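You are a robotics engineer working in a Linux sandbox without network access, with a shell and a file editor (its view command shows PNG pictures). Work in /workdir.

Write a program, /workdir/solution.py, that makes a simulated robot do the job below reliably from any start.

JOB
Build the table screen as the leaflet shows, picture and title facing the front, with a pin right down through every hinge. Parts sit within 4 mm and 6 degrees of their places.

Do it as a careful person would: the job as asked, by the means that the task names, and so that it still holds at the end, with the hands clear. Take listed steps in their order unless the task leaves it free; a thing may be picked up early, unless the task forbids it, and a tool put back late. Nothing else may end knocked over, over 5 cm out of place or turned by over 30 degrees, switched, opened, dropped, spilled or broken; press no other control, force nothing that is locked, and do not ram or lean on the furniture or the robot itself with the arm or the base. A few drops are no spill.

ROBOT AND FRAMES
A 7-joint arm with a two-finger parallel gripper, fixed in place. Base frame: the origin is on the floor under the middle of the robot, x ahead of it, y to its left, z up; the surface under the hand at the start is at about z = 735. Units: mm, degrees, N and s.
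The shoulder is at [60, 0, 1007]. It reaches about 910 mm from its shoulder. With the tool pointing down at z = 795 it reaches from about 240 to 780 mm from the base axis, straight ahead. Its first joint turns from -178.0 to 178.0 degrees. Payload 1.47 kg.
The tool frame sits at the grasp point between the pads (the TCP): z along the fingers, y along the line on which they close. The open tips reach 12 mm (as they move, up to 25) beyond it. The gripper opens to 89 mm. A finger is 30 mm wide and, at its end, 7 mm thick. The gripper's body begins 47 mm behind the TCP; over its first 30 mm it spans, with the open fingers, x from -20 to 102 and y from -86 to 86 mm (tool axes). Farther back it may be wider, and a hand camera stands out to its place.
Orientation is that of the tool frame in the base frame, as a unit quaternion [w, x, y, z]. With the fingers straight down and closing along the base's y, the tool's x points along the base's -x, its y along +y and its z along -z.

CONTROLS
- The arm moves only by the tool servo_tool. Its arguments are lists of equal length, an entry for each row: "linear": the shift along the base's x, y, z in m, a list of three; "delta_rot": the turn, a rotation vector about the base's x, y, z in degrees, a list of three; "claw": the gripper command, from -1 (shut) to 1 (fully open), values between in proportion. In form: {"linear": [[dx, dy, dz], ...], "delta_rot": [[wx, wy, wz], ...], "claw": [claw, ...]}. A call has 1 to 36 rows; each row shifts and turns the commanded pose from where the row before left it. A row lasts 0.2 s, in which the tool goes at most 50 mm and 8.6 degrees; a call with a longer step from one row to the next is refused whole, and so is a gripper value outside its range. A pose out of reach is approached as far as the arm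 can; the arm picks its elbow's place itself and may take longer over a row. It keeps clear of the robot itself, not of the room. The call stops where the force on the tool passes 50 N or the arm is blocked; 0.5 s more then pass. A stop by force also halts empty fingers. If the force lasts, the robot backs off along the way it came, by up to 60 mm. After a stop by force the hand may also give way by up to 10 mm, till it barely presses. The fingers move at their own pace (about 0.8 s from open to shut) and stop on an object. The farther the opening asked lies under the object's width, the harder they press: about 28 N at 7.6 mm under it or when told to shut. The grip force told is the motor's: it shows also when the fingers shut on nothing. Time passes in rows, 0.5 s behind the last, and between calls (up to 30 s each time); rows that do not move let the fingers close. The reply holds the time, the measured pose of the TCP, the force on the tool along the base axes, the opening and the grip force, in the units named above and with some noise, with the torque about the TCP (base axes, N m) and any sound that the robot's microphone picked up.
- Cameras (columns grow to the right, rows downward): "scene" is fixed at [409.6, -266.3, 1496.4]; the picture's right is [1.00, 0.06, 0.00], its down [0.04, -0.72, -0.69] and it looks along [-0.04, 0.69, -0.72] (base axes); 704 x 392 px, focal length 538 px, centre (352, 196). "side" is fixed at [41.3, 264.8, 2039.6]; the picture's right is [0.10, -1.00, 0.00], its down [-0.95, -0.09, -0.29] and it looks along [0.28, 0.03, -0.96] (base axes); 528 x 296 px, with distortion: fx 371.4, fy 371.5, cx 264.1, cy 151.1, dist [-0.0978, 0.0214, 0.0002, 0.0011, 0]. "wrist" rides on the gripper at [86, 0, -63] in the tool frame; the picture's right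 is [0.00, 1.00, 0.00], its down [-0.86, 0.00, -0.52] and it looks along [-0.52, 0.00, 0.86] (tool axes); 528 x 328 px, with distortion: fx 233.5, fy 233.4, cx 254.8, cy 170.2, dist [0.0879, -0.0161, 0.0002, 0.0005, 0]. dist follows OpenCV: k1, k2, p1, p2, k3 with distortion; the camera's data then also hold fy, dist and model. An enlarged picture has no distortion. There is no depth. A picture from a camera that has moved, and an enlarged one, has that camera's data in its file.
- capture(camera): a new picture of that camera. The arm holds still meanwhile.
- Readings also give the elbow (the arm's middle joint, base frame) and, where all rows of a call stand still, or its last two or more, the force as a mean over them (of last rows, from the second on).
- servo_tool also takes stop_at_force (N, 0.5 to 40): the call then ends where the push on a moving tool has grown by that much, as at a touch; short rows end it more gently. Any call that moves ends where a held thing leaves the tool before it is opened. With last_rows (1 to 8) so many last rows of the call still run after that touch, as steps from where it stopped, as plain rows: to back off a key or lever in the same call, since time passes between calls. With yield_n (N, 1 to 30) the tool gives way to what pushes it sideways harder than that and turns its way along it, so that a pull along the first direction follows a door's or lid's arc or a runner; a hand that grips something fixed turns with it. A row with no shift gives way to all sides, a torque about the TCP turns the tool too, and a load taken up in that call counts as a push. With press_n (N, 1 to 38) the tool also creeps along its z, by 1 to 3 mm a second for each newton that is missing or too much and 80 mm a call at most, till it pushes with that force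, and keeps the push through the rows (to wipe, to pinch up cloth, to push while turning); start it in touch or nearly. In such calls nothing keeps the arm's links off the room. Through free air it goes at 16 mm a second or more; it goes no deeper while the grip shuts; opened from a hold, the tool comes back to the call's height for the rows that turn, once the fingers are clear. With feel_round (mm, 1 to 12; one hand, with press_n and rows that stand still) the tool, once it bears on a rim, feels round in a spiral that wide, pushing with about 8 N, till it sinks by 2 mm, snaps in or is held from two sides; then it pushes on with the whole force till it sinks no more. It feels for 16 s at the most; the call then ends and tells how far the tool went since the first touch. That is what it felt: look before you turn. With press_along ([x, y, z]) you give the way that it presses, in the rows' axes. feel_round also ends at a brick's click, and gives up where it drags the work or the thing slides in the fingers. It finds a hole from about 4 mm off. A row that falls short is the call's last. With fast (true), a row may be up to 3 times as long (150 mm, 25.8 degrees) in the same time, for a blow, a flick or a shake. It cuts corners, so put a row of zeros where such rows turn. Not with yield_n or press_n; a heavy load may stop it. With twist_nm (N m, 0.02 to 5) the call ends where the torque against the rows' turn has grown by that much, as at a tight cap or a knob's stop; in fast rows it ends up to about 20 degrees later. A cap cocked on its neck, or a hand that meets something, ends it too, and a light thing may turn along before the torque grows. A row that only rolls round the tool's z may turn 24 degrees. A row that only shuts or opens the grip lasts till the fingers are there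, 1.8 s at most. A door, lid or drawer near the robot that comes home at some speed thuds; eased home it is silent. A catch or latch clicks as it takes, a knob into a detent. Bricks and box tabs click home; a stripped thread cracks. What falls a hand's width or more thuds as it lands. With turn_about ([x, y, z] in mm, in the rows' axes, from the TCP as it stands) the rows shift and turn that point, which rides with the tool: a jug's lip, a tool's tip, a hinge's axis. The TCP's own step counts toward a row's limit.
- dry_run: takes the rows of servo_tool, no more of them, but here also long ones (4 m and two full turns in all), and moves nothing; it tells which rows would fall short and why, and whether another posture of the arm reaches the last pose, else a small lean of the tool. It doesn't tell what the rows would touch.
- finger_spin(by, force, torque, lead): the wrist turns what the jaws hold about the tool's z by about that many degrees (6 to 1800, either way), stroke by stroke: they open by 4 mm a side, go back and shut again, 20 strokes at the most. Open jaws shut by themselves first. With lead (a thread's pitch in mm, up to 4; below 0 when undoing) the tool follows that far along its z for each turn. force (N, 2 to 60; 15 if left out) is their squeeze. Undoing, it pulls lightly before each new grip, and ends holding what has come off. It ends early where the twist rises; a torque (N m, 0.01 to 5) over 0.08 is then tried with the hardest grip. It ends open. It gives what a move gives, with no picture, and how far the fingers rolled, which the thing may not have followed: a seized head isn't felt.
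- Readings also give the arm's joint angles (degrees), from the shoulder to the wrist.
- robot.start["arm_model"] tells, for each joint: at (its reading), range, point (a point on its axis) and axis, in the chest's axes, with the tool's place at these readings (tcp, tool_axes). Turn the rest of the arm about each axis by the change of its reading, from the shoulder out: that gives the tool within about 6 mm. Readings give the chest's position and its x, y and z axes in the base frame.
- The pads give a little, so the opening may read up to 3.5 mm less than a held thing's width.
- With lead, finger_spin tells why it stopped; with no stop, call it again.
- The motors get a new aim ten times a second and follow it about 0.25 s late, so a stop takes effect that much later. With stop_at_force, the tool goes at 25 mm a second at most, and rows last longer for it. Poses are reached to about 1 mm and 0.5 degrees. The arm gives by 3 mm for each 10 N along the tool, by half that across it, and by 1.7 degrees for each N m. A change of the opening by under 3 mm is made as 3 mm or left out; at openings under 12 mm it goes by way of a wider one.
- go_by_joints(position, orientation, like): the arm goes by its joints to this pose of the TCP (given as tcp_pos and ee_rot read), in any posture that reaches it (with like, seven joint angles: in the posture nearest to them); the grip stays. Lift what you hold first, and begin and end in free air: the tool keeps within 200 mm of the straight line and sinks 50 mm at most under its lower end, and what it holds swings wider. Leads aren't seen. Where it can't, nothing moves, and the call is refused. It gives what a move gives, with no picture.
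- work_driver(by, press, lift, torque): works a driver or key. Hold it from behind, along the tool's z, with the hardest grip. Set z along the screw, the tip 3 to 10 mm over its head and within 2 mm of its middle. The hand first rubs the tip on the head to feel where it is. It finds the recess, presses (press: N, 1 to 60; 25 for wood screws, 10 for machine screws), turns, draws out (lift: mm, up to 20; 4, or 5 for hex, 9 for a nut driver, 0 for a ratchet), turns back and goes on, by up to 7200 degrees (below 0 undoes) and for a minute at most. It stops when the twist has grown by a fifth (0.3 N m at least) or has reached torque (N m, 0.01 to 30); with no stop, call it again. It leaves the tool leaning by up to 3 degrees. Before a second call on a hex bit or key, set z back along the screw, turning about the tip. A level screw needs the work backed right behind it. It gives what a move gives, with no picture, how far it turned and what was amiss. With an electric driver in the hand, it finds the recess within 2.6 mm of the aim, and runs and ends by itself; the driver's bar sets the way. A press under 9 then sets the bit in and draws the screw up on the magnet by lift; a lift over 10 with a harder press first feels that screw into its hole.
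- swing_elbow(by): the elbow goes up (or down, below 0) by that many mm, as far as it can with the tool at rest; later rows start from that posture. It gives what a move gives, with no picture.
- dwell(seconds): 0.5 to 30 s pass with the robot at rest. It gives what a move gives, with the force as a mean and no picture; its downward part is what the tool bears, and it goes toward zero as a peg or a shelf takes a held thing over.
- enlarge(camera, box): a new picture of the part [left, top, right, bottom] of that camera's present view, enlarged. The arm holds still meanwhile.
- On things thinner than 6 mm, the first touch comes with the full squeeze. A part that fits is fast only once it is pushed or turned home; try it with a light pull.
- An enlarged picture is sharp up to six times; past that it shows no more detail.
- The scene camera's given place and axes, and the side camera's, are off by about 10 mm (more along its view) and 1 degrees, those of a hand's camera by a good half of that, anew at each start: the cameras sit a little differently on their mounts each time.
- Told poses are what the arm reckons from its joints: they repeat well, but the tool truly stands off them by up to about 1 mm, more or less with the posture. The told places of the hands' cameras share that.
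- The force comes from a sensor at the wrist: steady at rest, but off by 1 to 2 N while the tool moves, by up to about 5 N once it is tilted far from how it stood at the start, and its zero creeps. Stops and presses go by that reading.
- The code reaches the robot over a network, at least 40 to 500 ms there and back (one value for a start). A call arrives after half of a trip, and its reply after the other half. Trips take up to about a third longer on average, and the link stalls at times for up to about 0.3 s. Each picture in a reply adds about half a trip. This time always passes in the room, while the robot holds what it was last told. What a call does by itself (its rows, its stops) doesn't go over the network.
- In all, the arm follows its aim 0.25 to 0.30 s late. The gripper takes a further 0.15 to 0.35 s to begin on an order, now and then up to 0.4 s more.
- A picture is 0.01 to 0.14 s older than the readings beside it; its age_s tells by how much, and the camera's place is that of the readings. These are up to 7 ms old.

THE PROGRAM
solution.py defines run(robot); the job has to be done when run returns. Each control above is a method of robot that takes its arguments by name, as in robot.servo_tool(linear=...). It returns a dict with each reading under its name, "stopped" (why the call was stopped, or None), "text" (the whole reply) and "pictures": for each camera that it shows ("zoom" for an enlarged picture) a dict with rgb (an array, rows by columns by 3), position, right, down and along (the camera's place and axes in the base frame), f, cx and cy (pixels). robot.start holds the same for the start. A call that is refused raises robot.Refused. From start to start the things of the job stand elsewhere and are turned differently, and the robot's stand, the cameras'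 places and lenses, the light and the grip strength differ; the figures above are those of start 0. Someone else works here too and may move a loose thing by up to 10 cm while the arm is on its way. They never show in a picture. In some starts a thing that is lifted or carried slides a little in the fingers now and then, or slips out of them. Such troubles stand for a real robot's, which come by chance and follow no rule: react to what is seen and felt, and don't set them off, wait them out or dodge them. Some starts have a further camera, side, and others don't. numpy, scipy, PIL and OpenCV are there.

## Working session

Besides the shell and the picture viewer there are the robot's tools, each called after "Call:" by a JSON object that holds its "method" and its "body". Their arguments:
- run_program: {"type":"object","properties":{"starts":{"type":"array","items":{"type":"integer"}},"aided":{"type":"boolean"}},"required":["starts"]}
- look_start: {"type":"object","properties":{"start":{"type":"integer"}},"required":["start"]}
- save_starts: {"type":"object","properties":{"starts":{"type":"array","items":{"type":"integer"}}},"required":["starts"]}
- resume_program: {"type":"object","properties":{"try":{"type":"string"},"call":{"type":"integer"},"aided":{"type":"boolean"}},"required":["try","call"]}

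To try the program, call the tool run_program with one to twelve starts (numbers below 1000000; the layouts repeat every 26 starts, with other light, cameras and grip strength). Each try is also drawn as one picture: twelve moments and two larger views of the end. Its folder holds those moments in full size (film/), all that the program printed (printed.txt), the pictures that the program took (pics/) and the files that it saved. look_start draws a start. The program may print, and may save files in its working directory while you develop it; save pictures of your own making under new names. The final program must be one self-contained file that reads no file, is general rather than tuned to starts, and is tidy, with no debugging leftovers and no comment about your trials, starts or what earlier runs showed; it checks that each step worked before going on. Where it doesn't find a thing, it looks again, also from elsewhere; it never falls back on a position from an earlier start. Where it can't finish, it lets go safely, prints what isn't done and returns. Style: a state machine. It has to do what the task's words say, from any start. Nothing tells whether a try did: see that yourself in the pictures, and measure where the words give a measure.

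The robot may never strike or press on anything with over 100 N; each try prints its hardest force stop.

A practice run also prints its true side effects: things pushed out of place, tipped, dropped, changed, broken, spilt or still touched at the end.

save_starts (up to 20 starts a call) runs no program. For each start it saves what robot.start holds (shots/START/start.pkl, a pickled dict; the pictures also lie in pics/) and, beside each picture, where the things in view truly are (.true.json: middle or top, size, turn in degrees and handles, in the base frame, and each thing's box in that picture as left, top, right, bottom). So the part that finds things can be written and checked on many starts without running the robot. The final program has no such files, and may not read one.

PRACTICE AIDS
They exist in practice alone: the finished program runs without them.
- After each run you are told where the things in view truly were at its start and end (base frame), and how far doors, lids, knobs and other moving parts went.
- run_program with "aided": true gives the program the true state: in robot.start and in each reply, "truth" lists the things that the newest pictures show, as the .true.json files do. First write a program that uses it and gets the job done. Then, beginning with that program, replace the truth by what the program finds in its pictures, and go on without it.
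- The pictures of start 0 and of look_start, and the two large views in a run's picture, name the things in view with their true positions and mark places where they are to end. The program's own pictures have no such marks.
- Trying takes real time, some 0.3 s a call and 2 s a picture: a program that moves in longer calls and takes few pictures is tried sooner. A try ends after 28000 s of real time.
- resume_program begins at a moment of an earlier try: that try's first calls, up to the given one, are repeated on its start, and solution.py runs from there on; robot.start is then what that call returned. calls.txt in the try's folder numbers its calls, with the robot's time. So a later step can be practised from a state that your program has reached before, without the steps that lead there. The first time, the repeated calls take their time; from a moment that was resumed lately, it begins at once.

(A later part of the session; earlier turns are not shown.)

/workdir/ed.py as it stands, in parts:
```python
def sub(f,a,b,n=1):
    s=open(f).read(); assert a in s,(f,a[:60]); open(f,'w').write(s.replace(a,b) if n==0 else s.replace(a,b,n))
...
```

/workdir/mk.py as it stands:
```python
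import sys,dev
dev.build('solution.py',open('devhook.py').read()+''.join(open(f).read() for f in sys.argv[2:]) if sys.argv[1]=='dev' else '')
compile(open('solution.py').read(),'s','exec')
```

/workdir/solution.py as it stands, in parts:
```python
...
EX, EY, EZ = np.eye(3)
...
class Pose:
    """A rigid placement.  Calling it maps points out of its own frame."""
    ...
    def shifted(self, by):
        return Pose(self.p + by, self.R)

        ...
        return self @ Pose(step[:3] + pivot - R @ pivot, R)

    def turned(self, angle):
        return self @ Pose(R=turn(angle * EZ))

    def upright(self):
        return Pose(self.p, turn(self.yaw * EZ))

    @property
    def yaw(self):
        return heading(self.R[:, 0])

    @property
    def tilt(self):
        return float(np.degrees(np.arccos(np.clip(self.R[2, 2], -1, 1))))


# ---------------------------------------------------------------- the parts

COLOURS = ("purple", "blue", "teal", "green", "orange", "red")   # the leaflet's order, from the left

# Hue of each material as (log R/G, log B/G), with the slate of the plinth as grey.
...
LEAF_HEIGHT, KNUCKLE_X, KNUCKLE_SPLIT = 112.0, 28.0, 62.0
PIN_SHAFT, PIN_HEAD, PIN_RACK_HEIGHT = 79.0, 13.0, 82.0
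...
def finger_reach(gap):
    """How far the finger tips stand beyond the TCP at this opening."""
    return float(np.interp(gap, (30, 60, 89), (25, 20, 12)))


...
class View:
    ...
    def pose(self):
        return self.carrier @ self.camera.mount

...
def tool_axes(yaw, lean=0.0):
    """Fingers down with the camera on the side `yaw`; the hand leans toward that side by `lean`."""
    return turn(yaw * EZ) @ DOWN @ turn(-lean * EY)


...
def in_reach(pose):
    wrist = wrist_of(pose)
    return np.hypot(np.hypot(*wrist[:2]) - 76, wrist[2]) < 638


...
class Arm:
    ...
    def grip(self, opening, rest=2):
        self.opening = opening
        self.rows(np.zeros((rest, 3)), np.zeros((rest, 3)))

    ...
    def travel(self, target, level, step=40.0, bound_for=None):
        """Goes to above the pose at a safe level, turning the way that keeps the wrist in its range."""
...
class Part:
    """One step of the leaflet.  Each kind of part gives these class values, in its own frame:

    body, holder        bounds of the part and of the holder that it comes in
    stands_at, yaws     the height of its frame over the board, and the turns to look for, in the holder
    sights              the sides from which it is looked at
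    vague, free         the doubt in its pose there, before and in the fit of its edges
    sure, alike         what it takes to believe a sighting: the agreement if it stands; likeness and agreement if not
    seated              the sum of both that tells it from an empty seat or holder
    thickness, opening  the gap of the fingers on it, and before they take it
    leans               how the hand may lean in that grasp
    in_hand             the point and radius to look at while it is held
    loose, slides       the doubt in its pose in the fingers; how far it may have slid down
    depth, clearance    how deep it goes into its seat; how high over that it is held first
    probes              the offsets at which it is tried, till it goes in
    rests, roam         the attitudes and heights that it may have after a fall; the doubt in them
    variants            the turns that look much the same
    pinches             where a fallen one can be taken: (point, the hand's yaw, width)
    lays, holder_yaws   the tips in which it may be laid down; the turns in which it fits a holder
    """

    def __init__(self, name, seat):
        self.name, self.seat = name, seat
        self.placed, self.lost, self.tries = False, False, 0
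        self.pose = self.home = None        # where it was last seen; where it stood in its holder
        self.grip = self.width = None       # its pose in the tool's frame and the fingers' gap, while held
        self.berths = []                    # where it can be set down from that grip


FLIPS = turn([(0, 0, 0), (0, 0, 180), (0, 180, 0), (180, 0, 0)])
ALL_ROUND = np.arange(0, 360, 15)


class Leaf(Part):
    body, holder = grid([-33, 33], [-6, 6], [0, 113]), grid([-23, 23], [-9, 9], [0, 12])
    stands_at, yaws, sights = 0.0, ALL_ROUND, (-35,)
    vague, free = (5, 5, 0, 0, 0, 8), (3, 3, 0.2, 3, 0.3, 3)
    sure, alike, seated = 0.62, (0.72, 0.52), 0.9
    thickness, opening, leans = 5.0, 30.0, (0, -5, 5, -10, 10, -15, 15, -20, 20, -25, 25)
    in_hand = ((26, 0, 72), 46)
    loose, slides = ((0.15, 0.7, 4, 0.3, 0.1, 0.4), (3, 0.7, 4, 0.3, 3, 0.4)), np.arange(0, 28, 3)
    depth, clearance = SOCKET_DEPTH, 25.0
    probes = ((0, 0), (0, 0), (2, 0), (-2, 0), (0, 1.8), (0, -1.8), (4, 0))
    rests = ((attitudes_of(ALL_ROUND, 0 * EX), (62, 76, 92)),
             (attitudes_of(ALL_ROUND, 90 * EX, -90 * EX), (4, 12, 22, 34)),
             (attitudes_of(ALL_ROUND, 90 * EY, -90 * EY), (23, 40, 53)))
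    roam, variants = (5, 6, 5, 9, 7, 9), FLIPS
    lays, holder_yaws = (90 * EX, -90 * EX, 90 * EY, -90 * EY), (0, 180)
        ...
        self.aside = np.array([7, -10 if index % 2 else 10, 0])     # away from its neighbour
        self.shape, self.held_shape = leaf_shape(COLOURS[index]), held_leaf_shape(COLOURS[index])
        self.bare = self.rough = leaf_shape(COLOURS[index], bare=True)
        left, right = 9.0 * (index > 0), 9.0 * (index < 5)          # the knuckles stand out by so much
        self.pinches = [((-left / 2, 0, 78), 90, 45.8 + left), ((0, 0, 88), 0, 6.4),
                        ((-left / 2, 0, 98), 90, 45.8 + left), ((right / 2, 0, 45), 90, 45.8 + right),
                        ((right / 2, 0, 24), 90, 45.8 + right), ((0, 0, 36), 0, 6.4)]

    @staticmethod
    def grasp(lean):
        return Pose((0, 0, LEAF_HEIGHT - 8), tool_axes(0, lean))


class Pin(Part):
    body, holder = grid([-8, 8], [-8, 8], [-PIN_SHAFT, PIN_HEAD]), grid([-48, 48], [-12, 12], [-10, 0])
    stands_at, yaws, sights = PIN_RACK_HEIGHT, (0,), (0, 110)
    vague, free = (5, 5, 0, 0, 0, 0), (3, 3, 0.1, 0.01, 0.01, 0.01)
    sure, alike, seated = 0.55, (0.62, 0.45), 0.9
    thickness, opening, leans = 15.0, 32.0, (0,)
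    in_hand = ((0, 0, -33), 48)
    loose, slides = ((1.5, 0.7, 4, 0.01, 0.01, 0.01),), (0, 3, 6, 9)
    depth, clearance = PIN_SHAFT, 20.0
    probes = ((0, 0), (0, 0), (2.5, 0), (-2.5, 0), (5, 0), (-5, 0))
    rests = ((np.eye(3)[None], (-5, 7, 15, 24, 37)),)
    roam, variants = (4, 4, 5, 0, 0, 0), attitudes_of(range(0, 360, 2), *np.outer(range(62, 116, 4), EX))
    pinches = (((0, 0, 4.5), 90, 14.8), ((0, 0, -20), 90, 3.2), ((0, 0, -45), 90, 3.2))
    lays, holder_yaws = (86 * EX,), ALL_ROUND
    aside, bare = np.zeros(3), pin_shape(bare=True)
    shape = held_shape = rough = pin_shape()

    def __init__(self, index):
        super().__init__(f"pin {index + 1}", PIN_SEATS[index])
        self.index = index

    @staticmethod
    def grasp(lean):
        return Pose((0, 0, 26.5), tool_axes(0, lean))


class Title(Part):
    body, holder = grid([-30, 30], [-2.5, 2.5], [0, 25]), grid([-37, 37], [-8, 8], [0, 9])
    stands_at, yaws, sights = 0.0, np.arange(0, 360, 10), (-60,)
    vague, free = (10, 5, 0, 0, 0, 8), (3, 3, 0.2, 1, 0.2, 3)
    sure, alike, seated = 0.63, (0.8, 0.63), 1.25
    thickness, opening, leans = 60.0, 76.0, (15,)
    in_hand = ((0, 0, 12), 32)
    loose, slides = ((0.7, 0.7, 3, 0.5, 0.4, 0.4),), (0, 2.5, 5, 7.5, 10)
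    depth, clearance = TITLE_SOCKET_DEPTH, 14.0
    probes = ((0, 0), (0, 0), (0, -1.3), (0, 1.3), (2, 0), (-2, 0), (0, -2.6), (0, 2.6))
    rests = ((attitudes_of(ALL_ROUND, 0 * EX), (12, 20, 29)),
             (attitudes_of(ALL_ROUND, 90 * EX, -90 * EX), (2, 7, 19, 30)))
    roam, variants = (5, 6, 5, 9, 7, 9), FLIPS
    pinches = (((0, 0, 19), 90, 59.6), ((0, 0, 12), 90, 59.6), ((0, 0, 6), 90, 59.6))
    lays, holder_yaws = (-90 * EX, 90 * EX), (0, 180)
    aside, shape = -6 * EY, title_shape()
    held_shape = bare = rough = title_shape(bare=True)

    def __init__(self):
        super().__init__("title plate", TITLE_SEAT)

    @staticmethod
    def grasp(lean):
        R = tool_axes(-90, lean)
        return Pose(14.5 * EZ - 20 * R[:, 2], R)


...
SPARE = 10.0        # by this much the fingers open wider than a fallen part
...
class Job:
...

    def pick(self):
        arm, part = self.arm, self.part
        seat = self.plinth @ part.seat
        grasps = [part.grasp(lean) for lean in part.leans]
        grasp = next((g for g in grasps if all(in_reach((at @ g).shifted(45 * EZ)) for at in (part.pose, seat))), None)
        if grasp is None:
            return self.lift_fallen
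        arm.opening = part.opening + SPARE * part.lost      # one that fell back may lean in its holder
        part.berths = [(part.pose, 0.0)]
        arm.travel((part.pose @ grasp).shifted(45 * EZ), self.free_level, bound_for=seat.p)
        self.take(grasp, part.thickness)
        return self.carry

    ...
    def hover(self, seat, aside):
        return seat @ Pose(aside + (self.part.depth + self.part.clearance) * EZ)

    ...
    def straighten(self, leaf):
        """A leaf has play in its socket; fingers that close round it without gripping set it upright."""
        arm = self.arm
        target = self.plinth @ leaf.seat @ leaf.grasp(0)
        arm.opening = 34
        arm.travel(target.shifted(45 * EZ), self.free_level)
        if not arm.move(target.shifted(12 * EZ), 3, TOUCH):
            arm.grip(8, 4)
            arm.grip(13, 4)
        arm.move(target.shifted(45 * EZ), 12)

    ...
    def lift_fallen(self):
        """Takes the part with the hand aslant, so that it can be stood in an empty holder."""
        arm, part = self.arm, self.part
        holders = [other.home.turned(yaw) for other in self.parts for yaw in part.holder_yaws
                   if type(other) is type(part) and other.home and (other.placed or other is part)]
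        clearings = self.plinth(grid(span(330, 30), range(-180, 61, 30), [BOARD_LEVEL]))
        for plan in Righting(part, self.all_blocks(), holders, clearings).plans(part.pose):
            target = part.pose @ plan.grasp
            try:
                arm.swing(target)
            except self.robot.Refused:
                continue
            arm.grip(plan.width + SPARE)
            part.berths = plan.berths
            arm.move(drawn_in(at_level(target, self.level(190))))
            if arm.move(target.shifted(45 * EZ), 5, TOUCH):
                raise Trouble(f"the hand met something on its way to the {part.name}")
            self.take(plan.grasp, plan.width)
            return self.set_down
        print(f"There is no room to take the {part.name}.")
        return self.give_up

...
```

```bash
cd /workdir && cat ed.py && cat > e16.py <<'EOF'
from ed import *
sub(P,"""    leans               how the hand may lean in that grasp
""","""    grasps              the hand's poses on it on the way to its seat; the leaning ones reach farther
""")
sub(P,"""    thickness, opening  the gap of the fingers on it, and before they take it
""","""    thickness, opening  the gap of the fingers on it, and before they take it
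    play                how much wider they open for one that fell back into its holder and may lean there
""")
sub(P,"""ALL_ROUND = np.arange(0, 360, 15)

""","""ALL_ROUND = np.arange(0, 360, 15)


def tips_at(height, width, yaw, lean):
    \"\"\"The grasp in which the fingers, shut on that width, end at that height.\"\"\"
    R = tool_axes(yaw, lean)
    return Pose(height * EZ - finger_reach(width) * R[:, 2], R)

""")
sub(P,"""    thickness, opening, leans = 5.0, 30.0, (0, -5, 5, -10, 10, -15, 15, -20, 20, -25, 25)
""","""    thickness, opening, play = 5.0, 30.0, 10.0
    grasps = [Pose((0, 0, LEAF_HEIGHT - 8), tool_axes(0, lean)) for lean in sorted(range(-25, 26, 5), key=abs)]
""")
sub(P,"""
    @staticmethod
    def grasp(lean):
        return Pose((0, 0, LEAF_HEIGHT - 8), tool_axes(0, lean))
""","")
sub(P,"""    thickness, opening, leans = 15.0, 32.0, (0,)
    in_hand = ((0, 0, -33), 48)
    loose, slides = ((1.5, 0.7, 4, 0.01, 0.01, 0.01),), (0, 3, 6, 9)
    depth, clearance = PIN_SHAFT, 20.0
    probes = ((0, 0), (0, 0), (2.5, 0), (-2.5, 0), (5, 0), (-5, 0))
""","""    thickness, opening, play = 15.0, 29.0, 0.0
    grasps = [tips_at(1.5, 15, 0, 0)] + [tips_at(1.5 + 0.15 * lean, 15, 90, -lean) for lean in (6, 10, 14, 18)]
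    in_hand, slides = ((0, 0, -33), 48), (0, 3, 6, 9)
    depth, clearance = PIN_SHAFT, 20.0
""")
sub(P,"""    @staticmethod
    def grasp(lean):
        return Pose((0, 0, 26.5), tool_axes(0, lean))
""","""    @property
    def along_pads(self):
        \"\"\"The way in which the fingers do not centre it.\"\"\"
        return abs(self.grip.R[1, 1::-1])

    @property
    def loose(self):
        return [np.r_[0.7 + 0.8 * self.along_pads, 4, 0.01, 0.01, 0.01]]

    @property
    def probes(self):
        return np.outer((0, 0, 2.5, -2.5, 5, -5), self.along_pads)
""")
sub(P,"""    thickness, opening, leans = 60.0, 76.0, (15,)
""","""    thickness, opening, play = 60.0, 76.0, 10.0
    grasps = [tips_at(14.5, 60, -90, 15)]
""")
sub(P,"""
    @staticmethod
    def grasp(lean):
        R = tool_axes(-90, lean)
        return Pose(14.5 * EZ - 20 * R[:, 2], R)
""","")
sub(J,"""    def pick(self):
        arm, part = self.arm, self.part
        seat = self.plinth @ part.seat
        grasps = [part.grasp(lean) for lean in part.leans]
        grasp = next((g for g in grasps if all(in_reach((at @ g).shifted(45 * EZ)) for at in (part.pose, seat))), None)
        if grasp is None:
            return self.lift_fallen
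        arm.opening = part.opening + SPARE * part.lost      # one that fell back may lean in its holder
        part.berths = [(part.pose, 0.0)]
        arm.travel((part.pose @ grasp).shifted(45 * EZ), self.free_level, bound_for=seat.p)
""","""    def grasp_for(self, pose):
        \"\"\"The plainest grasp in which the arm gets the part from this pose to its seat, or None.\"\"\"
        part, seat = self.part, self.plinth @ self.part.seat
        stops = (pose.shifted(45 * EZ), seat.shifted(45 * EZ), self.hover(seat, part.aside))
        return next((grasp for grasp in part.grasps if all(in_reach(stop @ grasp) for stop in stops)), None)

    def pick(self):
        arm, part = self.arm, self.part
        grasp = self.grasp_for(part.pose)
        if grasp is None:
            return self.lift_fallen
        arm.opening = part.opening + part.play * part.lost
        part.berths = [(part.pose, 0.0)]
        arm.travel((part.pose @ grasp).shifted(45 * EZ), self.free_level, bound_for=self.plinth(part.seat.p))
""")
sub(J,"leaf.grasp(0)","leaf.grasps[0]")
sub(J,"""        \"\"\"Takes the part with the hand aslant, so that it can be stood in an empty holder.\"\"\"
""","""        \"\"\"Takes a fallen or far part with the hand aslant, so that it can be stood in an empty holder.\"\"\"
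""")
sub(J,"""                   if type(other) is type(part) and other.home and (other.placed or other is part)]
""","""                   if type(other) is type(part) and other.home and (other.placed or other is part)]
        holders = list(filter(self.grasp_for, holders)) or [self.plinth @ part.seat]
""")
EOF
python3 e16.py && python3 mk.py dev && sed -n '/^class Leaf/,/^# ----/p' solution.py | head -120; sed -n '/^class Pose/,/^def /p' solution.py
```

```text
def sub(f,a,b,n=1):
    s=open(f).read(); assert a in s,(f,a[:60]); open(f,'w').write(s.replace(a,b) if n==0 else s.replace(a,b,n))
def between(f,a,b,new):
    s=open(f).read(); i=s.index(a); j=s.index(b,i+1) if b else len(s); open(f,'w').write(s[:i]+new+s[j:])
G,SH,V,A,P,J=['src/'+x for x in ('10_geometry.py','20_shapes.py','30_vision.py','40_arm.py','50_parts.py','60_job.py')]
class Leaf(Part):
    body, holder = grid([-33, 33], [-6, 6], [0, 113]), grid([-23, 23], [-9, 9], [0, 12])
    stands_at, yaws, sights = 0.0, ALL_ROUND, (-35,)
    vague, free = (5, 5, 0, 0, 0, 8), (3, 3, 0.2, 3, 0.3, 3)
    sure, alike, seated = 0.62, (0.72, 0.52), 0.9
    thickness, opening, play = 5.0, 30.0, 10.0
    grasps = [Pose((0, 0, LEAF_HEIGHT - 8), tool_axes(0, lean)) for lean in sorted(range(-25, 26, 5), key=abs)]
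    in_hand = ((26, 0, 72), 46)
    loose, slides = ((0.15, 0.7, 4, 0.3, 0.1, 0.4), (3, 0.7, 4, 0.3, 3, 0.4)), np.arange(0, 28, 3)
    depth, clearance = SOCKET_DEPTH, 25.0
    probes = ((0, 0), (0, 0), (2, 0), (-2, 0), (0, 1.8), (0, -1.8), (4, 0))
    rests = ((attitudes_of(ALL_ROUND, 0 * EX), (62, 76, 92)),
             (attitudes_of(ALL_ROUND, 90 * EX, -90 * EX), (4, 12, 22, 34)),
             (attitudes_of(ALL_ROUND, 90 * EY, -90 * EY), (23, 40, 53)))
    roam, variants = (5, 6, 5, 9, 7, 9), FLIPS
    lays, holder_yaws = (90 * EX, -90 * EX, 90 * EY, -90 * EY), (0, 180)

    def __init__(self, index):
        super().__init__(COLOURS[index] + " leaf", LEAF_SEATS[index])
        self.aside = np.array([7, -10 if index % 2 else 10, 0])     # away from its neighbour
        self.shape, self.held_shape = leaf_shape(COLOURS[index]), held_leaf_shape(COLOURS[index])
        self.bare = self.rough = leaf_shape(COLOURS[index], bare=True)
        left, right = 9.0 * (index > 0), 9.0 * (index < 5)          # the knuckles stand out by so much
        self.pinches = [((-left / 2, 0, 78), 90, 45.8 + left), ((0, 0, 88), 0, 6.4),
                        ((-left / 2, 0, 98), 90, 45.8 + left), ((right / 2, 0, 45), 90, 45.8 + right),
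                        ((right / 2, 0, 24), 90, 45.8 + right), ((0, 0, 36), 0, 6.4)]


class Pin(Part):
    body, holder = grid([-8, 8], [-8, 8], [-PIN_SHAFT, PIN_HEAD]), grid([-48, 48], [-12, 12], [-10, 0])
    stands_at, yaws, sights = PIN_RACK_HEIGHT, (0,), (0, 110)
    vague, free = (5, 5, 0, 0, 0, 0), (3, 3, 0.1, 0.01, 0.01, 0.01)
    sure, alike, seated = 0.55, (0.62, 0.45), 0.9
    thickness, opening, play = 15.0, 29.0, 0.0
    grasps = [tips_at(1.5, 15, 0, 0)] + [tips_at(1.5 + 0.15 * lean, 15, 90, -lean) for lean in (6, 10, 14, 18)]
    in_hand, slides = ((0, 0, -33), 48), (0, 3, 6, 9)
    depth, clearance = PIN_SHAFT, 20.0
    rests = ((np.eye(3)[None], (-5, 7, 15, 24, 37)),)
    roam, variants = (4, 4, 5, 0, 0, 0), attitudes_of(range(0, 360, 2), *np.outer(range(62, 116, 4), EX))
    pinches = (((0, 0, 4.5), 90, 14.8), ((0, 0, -20), 90, 3.2), ((0, 0, -45), 90, 3.2))
    lays, holder_yaws = (86 * EX,), ALL_ROUND
    aside, bare = np.zeros(3), pin_shape(bare=True)
    shape = held_shape = rough = pin_shape()

    def __init__(self, index):
        super().__init__(f"pin {index + 1}", PIN_SEATS[index])
        self.index = index

    @property
    def along_pads(self):
        """The way in which the fingers do not centre it."""
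        return abs(self.grip.R[1, 1::-1])

    @property
    def loose(self):
        return [np.r_[0.7 + 0.8 * self.along_pads, 4, 0.01, 0.01, 0.01]]

    @property
    def probes(self):
        return np.outer((0, 0, 2.5, -2.5, 5, -5), self.along_pads)


class Title(Part):
    body, holder = grid([-30, 30], [-2.5, 2.5], [0, 25]), grid([-37, 37], [-8, 8], [0, 9])
    stands_at, yaws, sights = 0.0, np.arange(0, 360, 10), (-60,)
    vague, free = (10, 5, 0, 0, 0, 8), (3, 3, 0.2, 1, 0.2, 3)
    sure, alike, seated = 0.63, (0.8, 0.63), 1.25
    thickness, opening, play = 60.0, 76.0, 10.0
    grasps = [tips_at(14.5, 60, -90, 15)]
    in_hand = ((0, 0, 12), 32)
    loose, slides = ((0.7, 0.7, 3, 0.5, 0.4, 0.4),), (0, 2.5, 5, 7.5, 10)
    depth, clearance = TITLE_SOCKET_DEPTH, 14.0
    probes = ((0, 0), (0, 0), (0, -1.3), (0, 1.3), (2, 0), (-2, 0), (0, -2.6), (0, 2.6))
    rests = ((attitudes_of(ALL_ROUND, 0 * EX), (12, 20, 29)),
             (attitudes_of(ALL_ROUND, 90 * EX, -90 * EX), (2, 7, 19, 30)))
    roam, variants = (5, 6, 5, 9, 7, 9), FLIPS
    pinches = (((0, 0, 19), 90, 59.6), ((0, 0, 12), 90, 59.6), ((0, 0, 6), 90, 59.6))
    lays, holder_yaws = (-90 * EX, 90 * EX), (0, 180)
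    aside, shape = -6 * EY, title_shape()
    held_shape = bare = rough = title_shape(bare=True)

    def __init__(self):
        super().__init__("title plate", TITLE_SEAT)


# ---------------------------------------------------------------- righting a fallen part
class Pose:
    """A rigid placement.  Calling it maps points out of its own frame."""

    def __init__(self, p=(0, 0, 0), R=np.eye(3)):
        self.p, self.R = np.array(p, float), np.array(R, float)

    def __call__(self, points):
        return np.asarray(points, float) @ self.R.T + self.p

    def __matmul__(self, other):
        return Pose(self(other.p), self.R @ other.R)

    def inverse(self):
        return Pose(-self.R.T @ self.p, self.R.T)

    def shifted(self, by):
        return Pose(self.p + by, self.R)

    def nudged(self, step, pivot=np.zeros(3)):
        """Shifted by step[:3] and turned by step[3:] about pivot, all in its own frame."""
        R = turn(step[3:])
        return self @ Pose(step[:3] + pivot - R @ pivot, R)

    def turned(self, angle):
        return self @ Pose(R=turn(angle * EZ))

    def upright(self):
        return Pose(self.p, turn(self.yaw * EZ))

    @property
    def yaw(self):
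        return heading(self.R[:, 0])

    @property
    def tilt(self):
        return float(np.degrees(np.arccos(np.clip(self.R[2, 2], -1, 1))))


# ---------------------------------------------------------------- the parts

COLOURS = ("purple", "blue", "teal", "green", "orange", "red")   # the leaflet's order, from the left

# Hue of each material as (log R/G, log B/G), with the slate of the plinth as grey.
HUES = {
    "purple": [(0.25, 0.39), (0.22, 0.18)], "blue": [(-0.15, 0.41), (-0.02, 0.3)],
    "teal": [(-0.45, -0.03), (-0.25, -0.09)], "green": [(-0.42, -0.53), (-0.25, -0.5)],
    "orange": [(0.55, -0.56), (0.62, -0.94)], "red": [(0.75, -0.16), (0.5, -0.15)],
    "brass": [(0.25, -0.86), (0.22, -0.7)], "wood": [(0.24, -0.39), (0.3, -0.45)],
    "grey": [(0.05, -0.11), (0.0, 0.02)],
}
METAL = ("brass", "grey")   # as a signal: how far a hue lies from the second toward the first

# The plinth's frame lies in the plane of the sockets' rims; the other frames are at the
# foot of a leaf or of the title, and under the head of a pin.
BOARD_LEVEL, TABLE_LEVEL = -30.0, -42.0
SOCKET_DEPTH, TITLE_SOCKET_DEPTH = 12.0, 7.0
LEAF_HEIGHT, KNUCKLE_X, KNUCKLE_SPLIT = 112.0, 28.0, 62.0
PIN_SHAFT, PIN_HEAD, PIN_RACK_HEIGHT = 79.0, 13.0, 82.0
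SOCKETS = [Pose(((i - 2.5) * 50.75, 12, 0), turn((25 if i % 2 else -25) * EZ)) for i in range(6)]
TITLE_SOCKET = Pose((0, -33, -5))
LEAF_SEATS = [socket.shifted(-SOCKET_DEPTH * EZ) for socket in SOCKETS]
PIN_SEATS = [Pose(seat((-KNUCKLE_X, 0, LEAF_HEIGHT))) for seat in LEAF_SEATS[1:]]
TITLE_SEAT = TITLE_SOCKET.shifted(-TITLE_SOCKET_DEPTH * EZ)
RIMS = [(socket, 17.1, 5.64) for socket in SOCKETS] + [(TITLE_SOCKET, 33.1, 5.1)]


@dataclass
class Piece:
    """A convex set of points whose outline shows as a fall of `signal`; without one it only hides others."""
    points: np.ndarray
    signal: object
    facing: np.ndarray = None   # given for a flat mark, which shows from that side only


@dataclass
class Probe:
    """Points at which `signal` is high (weight above 0) or low (below 0)."""
    points: np.ndarray
    signal: str
    weight: float
    facing: np.ndarray = None


@dataclass
class Shape:
    pieces: list
    probes: list
    middle: np.ndarray
    radius: float
    material: object = None     # the signal by which it is first spotted
    flat: bool = False          # hard to tell when seen edge on


def rod(x, *profile):
```

Call:
{"method": "run_program", "body": {"starts": [16,5,31], "aided": true}}

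```text
start 16: the program ran to its end; ended at 902 s after 373 calls; force stops 0; side effects: none; picture: runs/036_start16/film.png
truly, at the start (base frame, mm): purple screen leaf middle [669.0, 94.0, 803.0], turned -45.0 degrees; blue screen leaf middle [316.0, 568.0, 803.0], turned -45.0 degrees; teal screen leaf middle [786.0, 98.0, 803.0], turned -45.0 degrees; green screen leaf middle [440.0, 571.0, 803.0], turned -45.0 degrees; orange screen leaf middle [313.0, 451.0, 803.0], turned -45.0 degrees; red screen leaf middle [783.0, 228.0, 803.0], turned -45.0 degrees; hinge pin middle [374.0, 357.0, 797.0], turned -45.0 degrees; hinge pin middle [401.0, 330.0, 797.0], turned -45.0 degrees; hinge pin middle [428.0, 303.0, 797.0], turned -45.0 degrees; hinge pin middle [455.0, 276.0, 797.0], turned -45.0 degrees; hinge pin middle [482.0, 250.0, 797.0], turned -45.0 degrees; title plate middle [567.0, 175.0, 759.0], turned -45.0 degrees; screen board middle [556.0, 342.0, 782.0], turned -45.0 degrees; slate plinth middle [595.0, 380.0, 762.0], turned -45.0 degrees
truly, at the end (base frame, mm): purple screen leaf middle [516.0, 474.0, 821.0], turned -70.0 degrees; blue screen leaf middle [550.0, 443.0, 821.0], turned -20.0 degrees; teal screen leaf middle [586.0, 407.0, 821.0], turned -70.0 degrees; green screen leaf middle [622.0, 371.0, 821.0], turned -20.0 degrees; orange screen leaf middle [658.0, 335.0, 821.0], turned -69.0 degrees; red screen leaf middle [690.0, 301.0, 821.0], turned -20.0 degrees; hinge pin middle [524.0, 452.0, 845.0], turned -44.0 degrees; hinge pin middle [576.0, 433.0, 845.0], turned -43.0 degrees; hinge pin middle [648.0, 361.0, 845.0], turned -44.0 degrees; hinge pin middle [596.0, 380.0, 845.0], turned -36.0 degrees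; hinge pin middle [668.0, 309.0, 845.0], turned -46.0 degrees; title plate middle [572.0, 357.0, 777.0], turned -45.0 degrees; slate plinth middle [595.0, 380.0, 762.0], turned -45.0 degrees; screen board middle [556.0, 342.0, 782.0], turned -45.0 degrees; screen leaflet middle [774.0, 550.0, 868.0], turned -44.0 degrees
The screen is built.

start 5: the program ran to its end; ended at 662 s after 310 calls; force stops 0; side effects: none; picture: runs/036_start5/film.png
truly, at the start (base frame, mm): purple screen leaf middle [599.0, 165.0, 803.0], turned -45.0 degrees; blue screen leaf middle [245.0, 639.0, 803.0], turned -45.0 degrees; teal screen leaf middle [716.0, 168.0, 803.0], turned -45.0 degrees; green screen leaf middle [369.0, 642.0, 803.0], turned -45.0 degrees; orange screen leaf middle [242.0, 522.0, 803.0], turned -45.0 degrees; red screen leaf middle [712.0, 299.0, 803.0], turned -45.0 degrees; hinge pin middle [303.0, 428.0, 797.0], turned -45.0 degrees; hinge pin middle [330.0, 401.0, 797.0], turned -45.0 degrees; hinge pin middle [357.0, 374.0, 797.0], turned -45.0 degrees; hinge pin middle [384.0, 347.0, 797.0], turned -45.0 degrees; hinge pin middle [411.0, 320.0, 797.0], turned -45.0 degrees; title plate middle [496.0, 246.0, 759.0], turned -45.0 degrees; screen board middle [486.0, 412.0, 782.0], turned -45.0 degrees; slate plinth middle [525.0, 451.0, 762.0], turned -45.0 degrees
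truly, at the end (base frame, mm): purple screen leaf middle [445.0, 545.0, 821.0], turned -70.0 degrees; blue screen leaf middle [479.0, 514.0, 821.0], turned -19.0 degrees; teal screen leaf middle [515.0, 478.0, 821.0], turned -70.0 degrees; green screen leaf middle [551.0, 442.0, 821.0], turned -19.0 degrees; orange screen leaf middle [587.0, 406.0, 821.0], turned -70.0 degrees; red screen leaf middle [619.0, 372.0, 821.0], turned -20.0 degrees; hinge pin middle [453.0, 523.0, 845.0], turned -44.0 degrees; hinge pin middle [506.0, 505.0, 845.0], turned -44.0 degrees; hinge pin middle [578.0, 433.0, 845.0], turned -44.0 degrees; hinge pin middle [525.0, 451.0, 845.0], turned -44.0 degrees; hinge pin middle [597.0, 380.0, 845.0], turned -45.0 degrees; title plate middle [501.0, 428.0, 777.0], turned -45.0 degrees; slate plinth middle [525.0, 451.0, 762.0], turned -45.0 degrees; screen board middle [486.0, 412.0, 782.0], turned -45.0 degrees; screen leaflet middle [673.0, 640.0, 868.0], turned -42.0 degrees
The screen is built.

start 31: the program ran to its end; ended at 720 s after 311 calls; force stops 0; side effects: none; picture: runs/036_start31/film.png
truly, at the start (base frame, mm): purple screen leaf middle [599.0, 165.0, 803.0], turned -45.0 degrees; blue screen leaf middle [245.0, 639.0, 803.0], turned -45.0 degrees; teal screen leaf middle [716.0, 168.0, 803.0], turned -45.0 degrees; green screen leaf middle [369.0, 642.0, 803.0], turned -45.0 degrees; orange screen leaf middle [242.0, 522.0, 803.0], turned -45.0 degrees; red screen leaf middle [712.0, 299.0, 803.0], turned -45.0 degrees; hinge pin middle [303.0, 428.0, 797.0], turned -45.0 degrees; hinge pin middle [330.0, 401.0, 797.0], turned -45.0 degrees; hinge pin middle [357.0, 374.0, 797.0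], turned -45.0 degrees; hinge pin middle [384.0, 347.0, 797.0], turned -45.0 degrees; hinge pin middle [411.0, 320.0, 797.0], turned -45.0 degrees; title plate middle [496.0, 246.0, 759.0], turned -45.0 degrees
truly, at the end (base frame, mm): purple screen leaf middle [445.0, 545.0, 821.0], turned -69.0 degrees; blue screen leaf middle [479.0, 514.0, 821.0], turned -19.0 degrees; teal screen leaf middle [515.0, 478.0, 821.0], turned -70.0 degrees; green screen leaf middle [551.0, 442.0, 821.0], turned -19.0 degrees; orange screen leaf middle [587.0, 406.0, 821.0], turned -70.0 degrees; red screen leaf middle [619.0, 372.0, 821.0], turned -20.0 degrees; hinge pin middle [453.0, 523.0, 845.0], turned -44.0 degrees; hinge pin middle [505.0, 504.0, 845.0], turned -52.0 degrees; hinge pin middle [597.0, 380.0, 845.0], turned -53.0 degrees; hinge pin middle [525.0, 452.0, 845.0], turned -57.0 degrees; hinge pin middle [577.0, 432.0, 845.0], turned -44.0 degrees; title plate middle [501.0, 428.0, 777.0], turned -45.0 degrees; slate plinth middle [525.0, 451.0, 762.0], turned -45.0 degrees; screen board middle [486.0, 412.0, 782.0], turned -45.0 degrees; screen leaflet middle [673.0, 640.0, 868.0], turned -42.0 degrees
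The screen is built.
```

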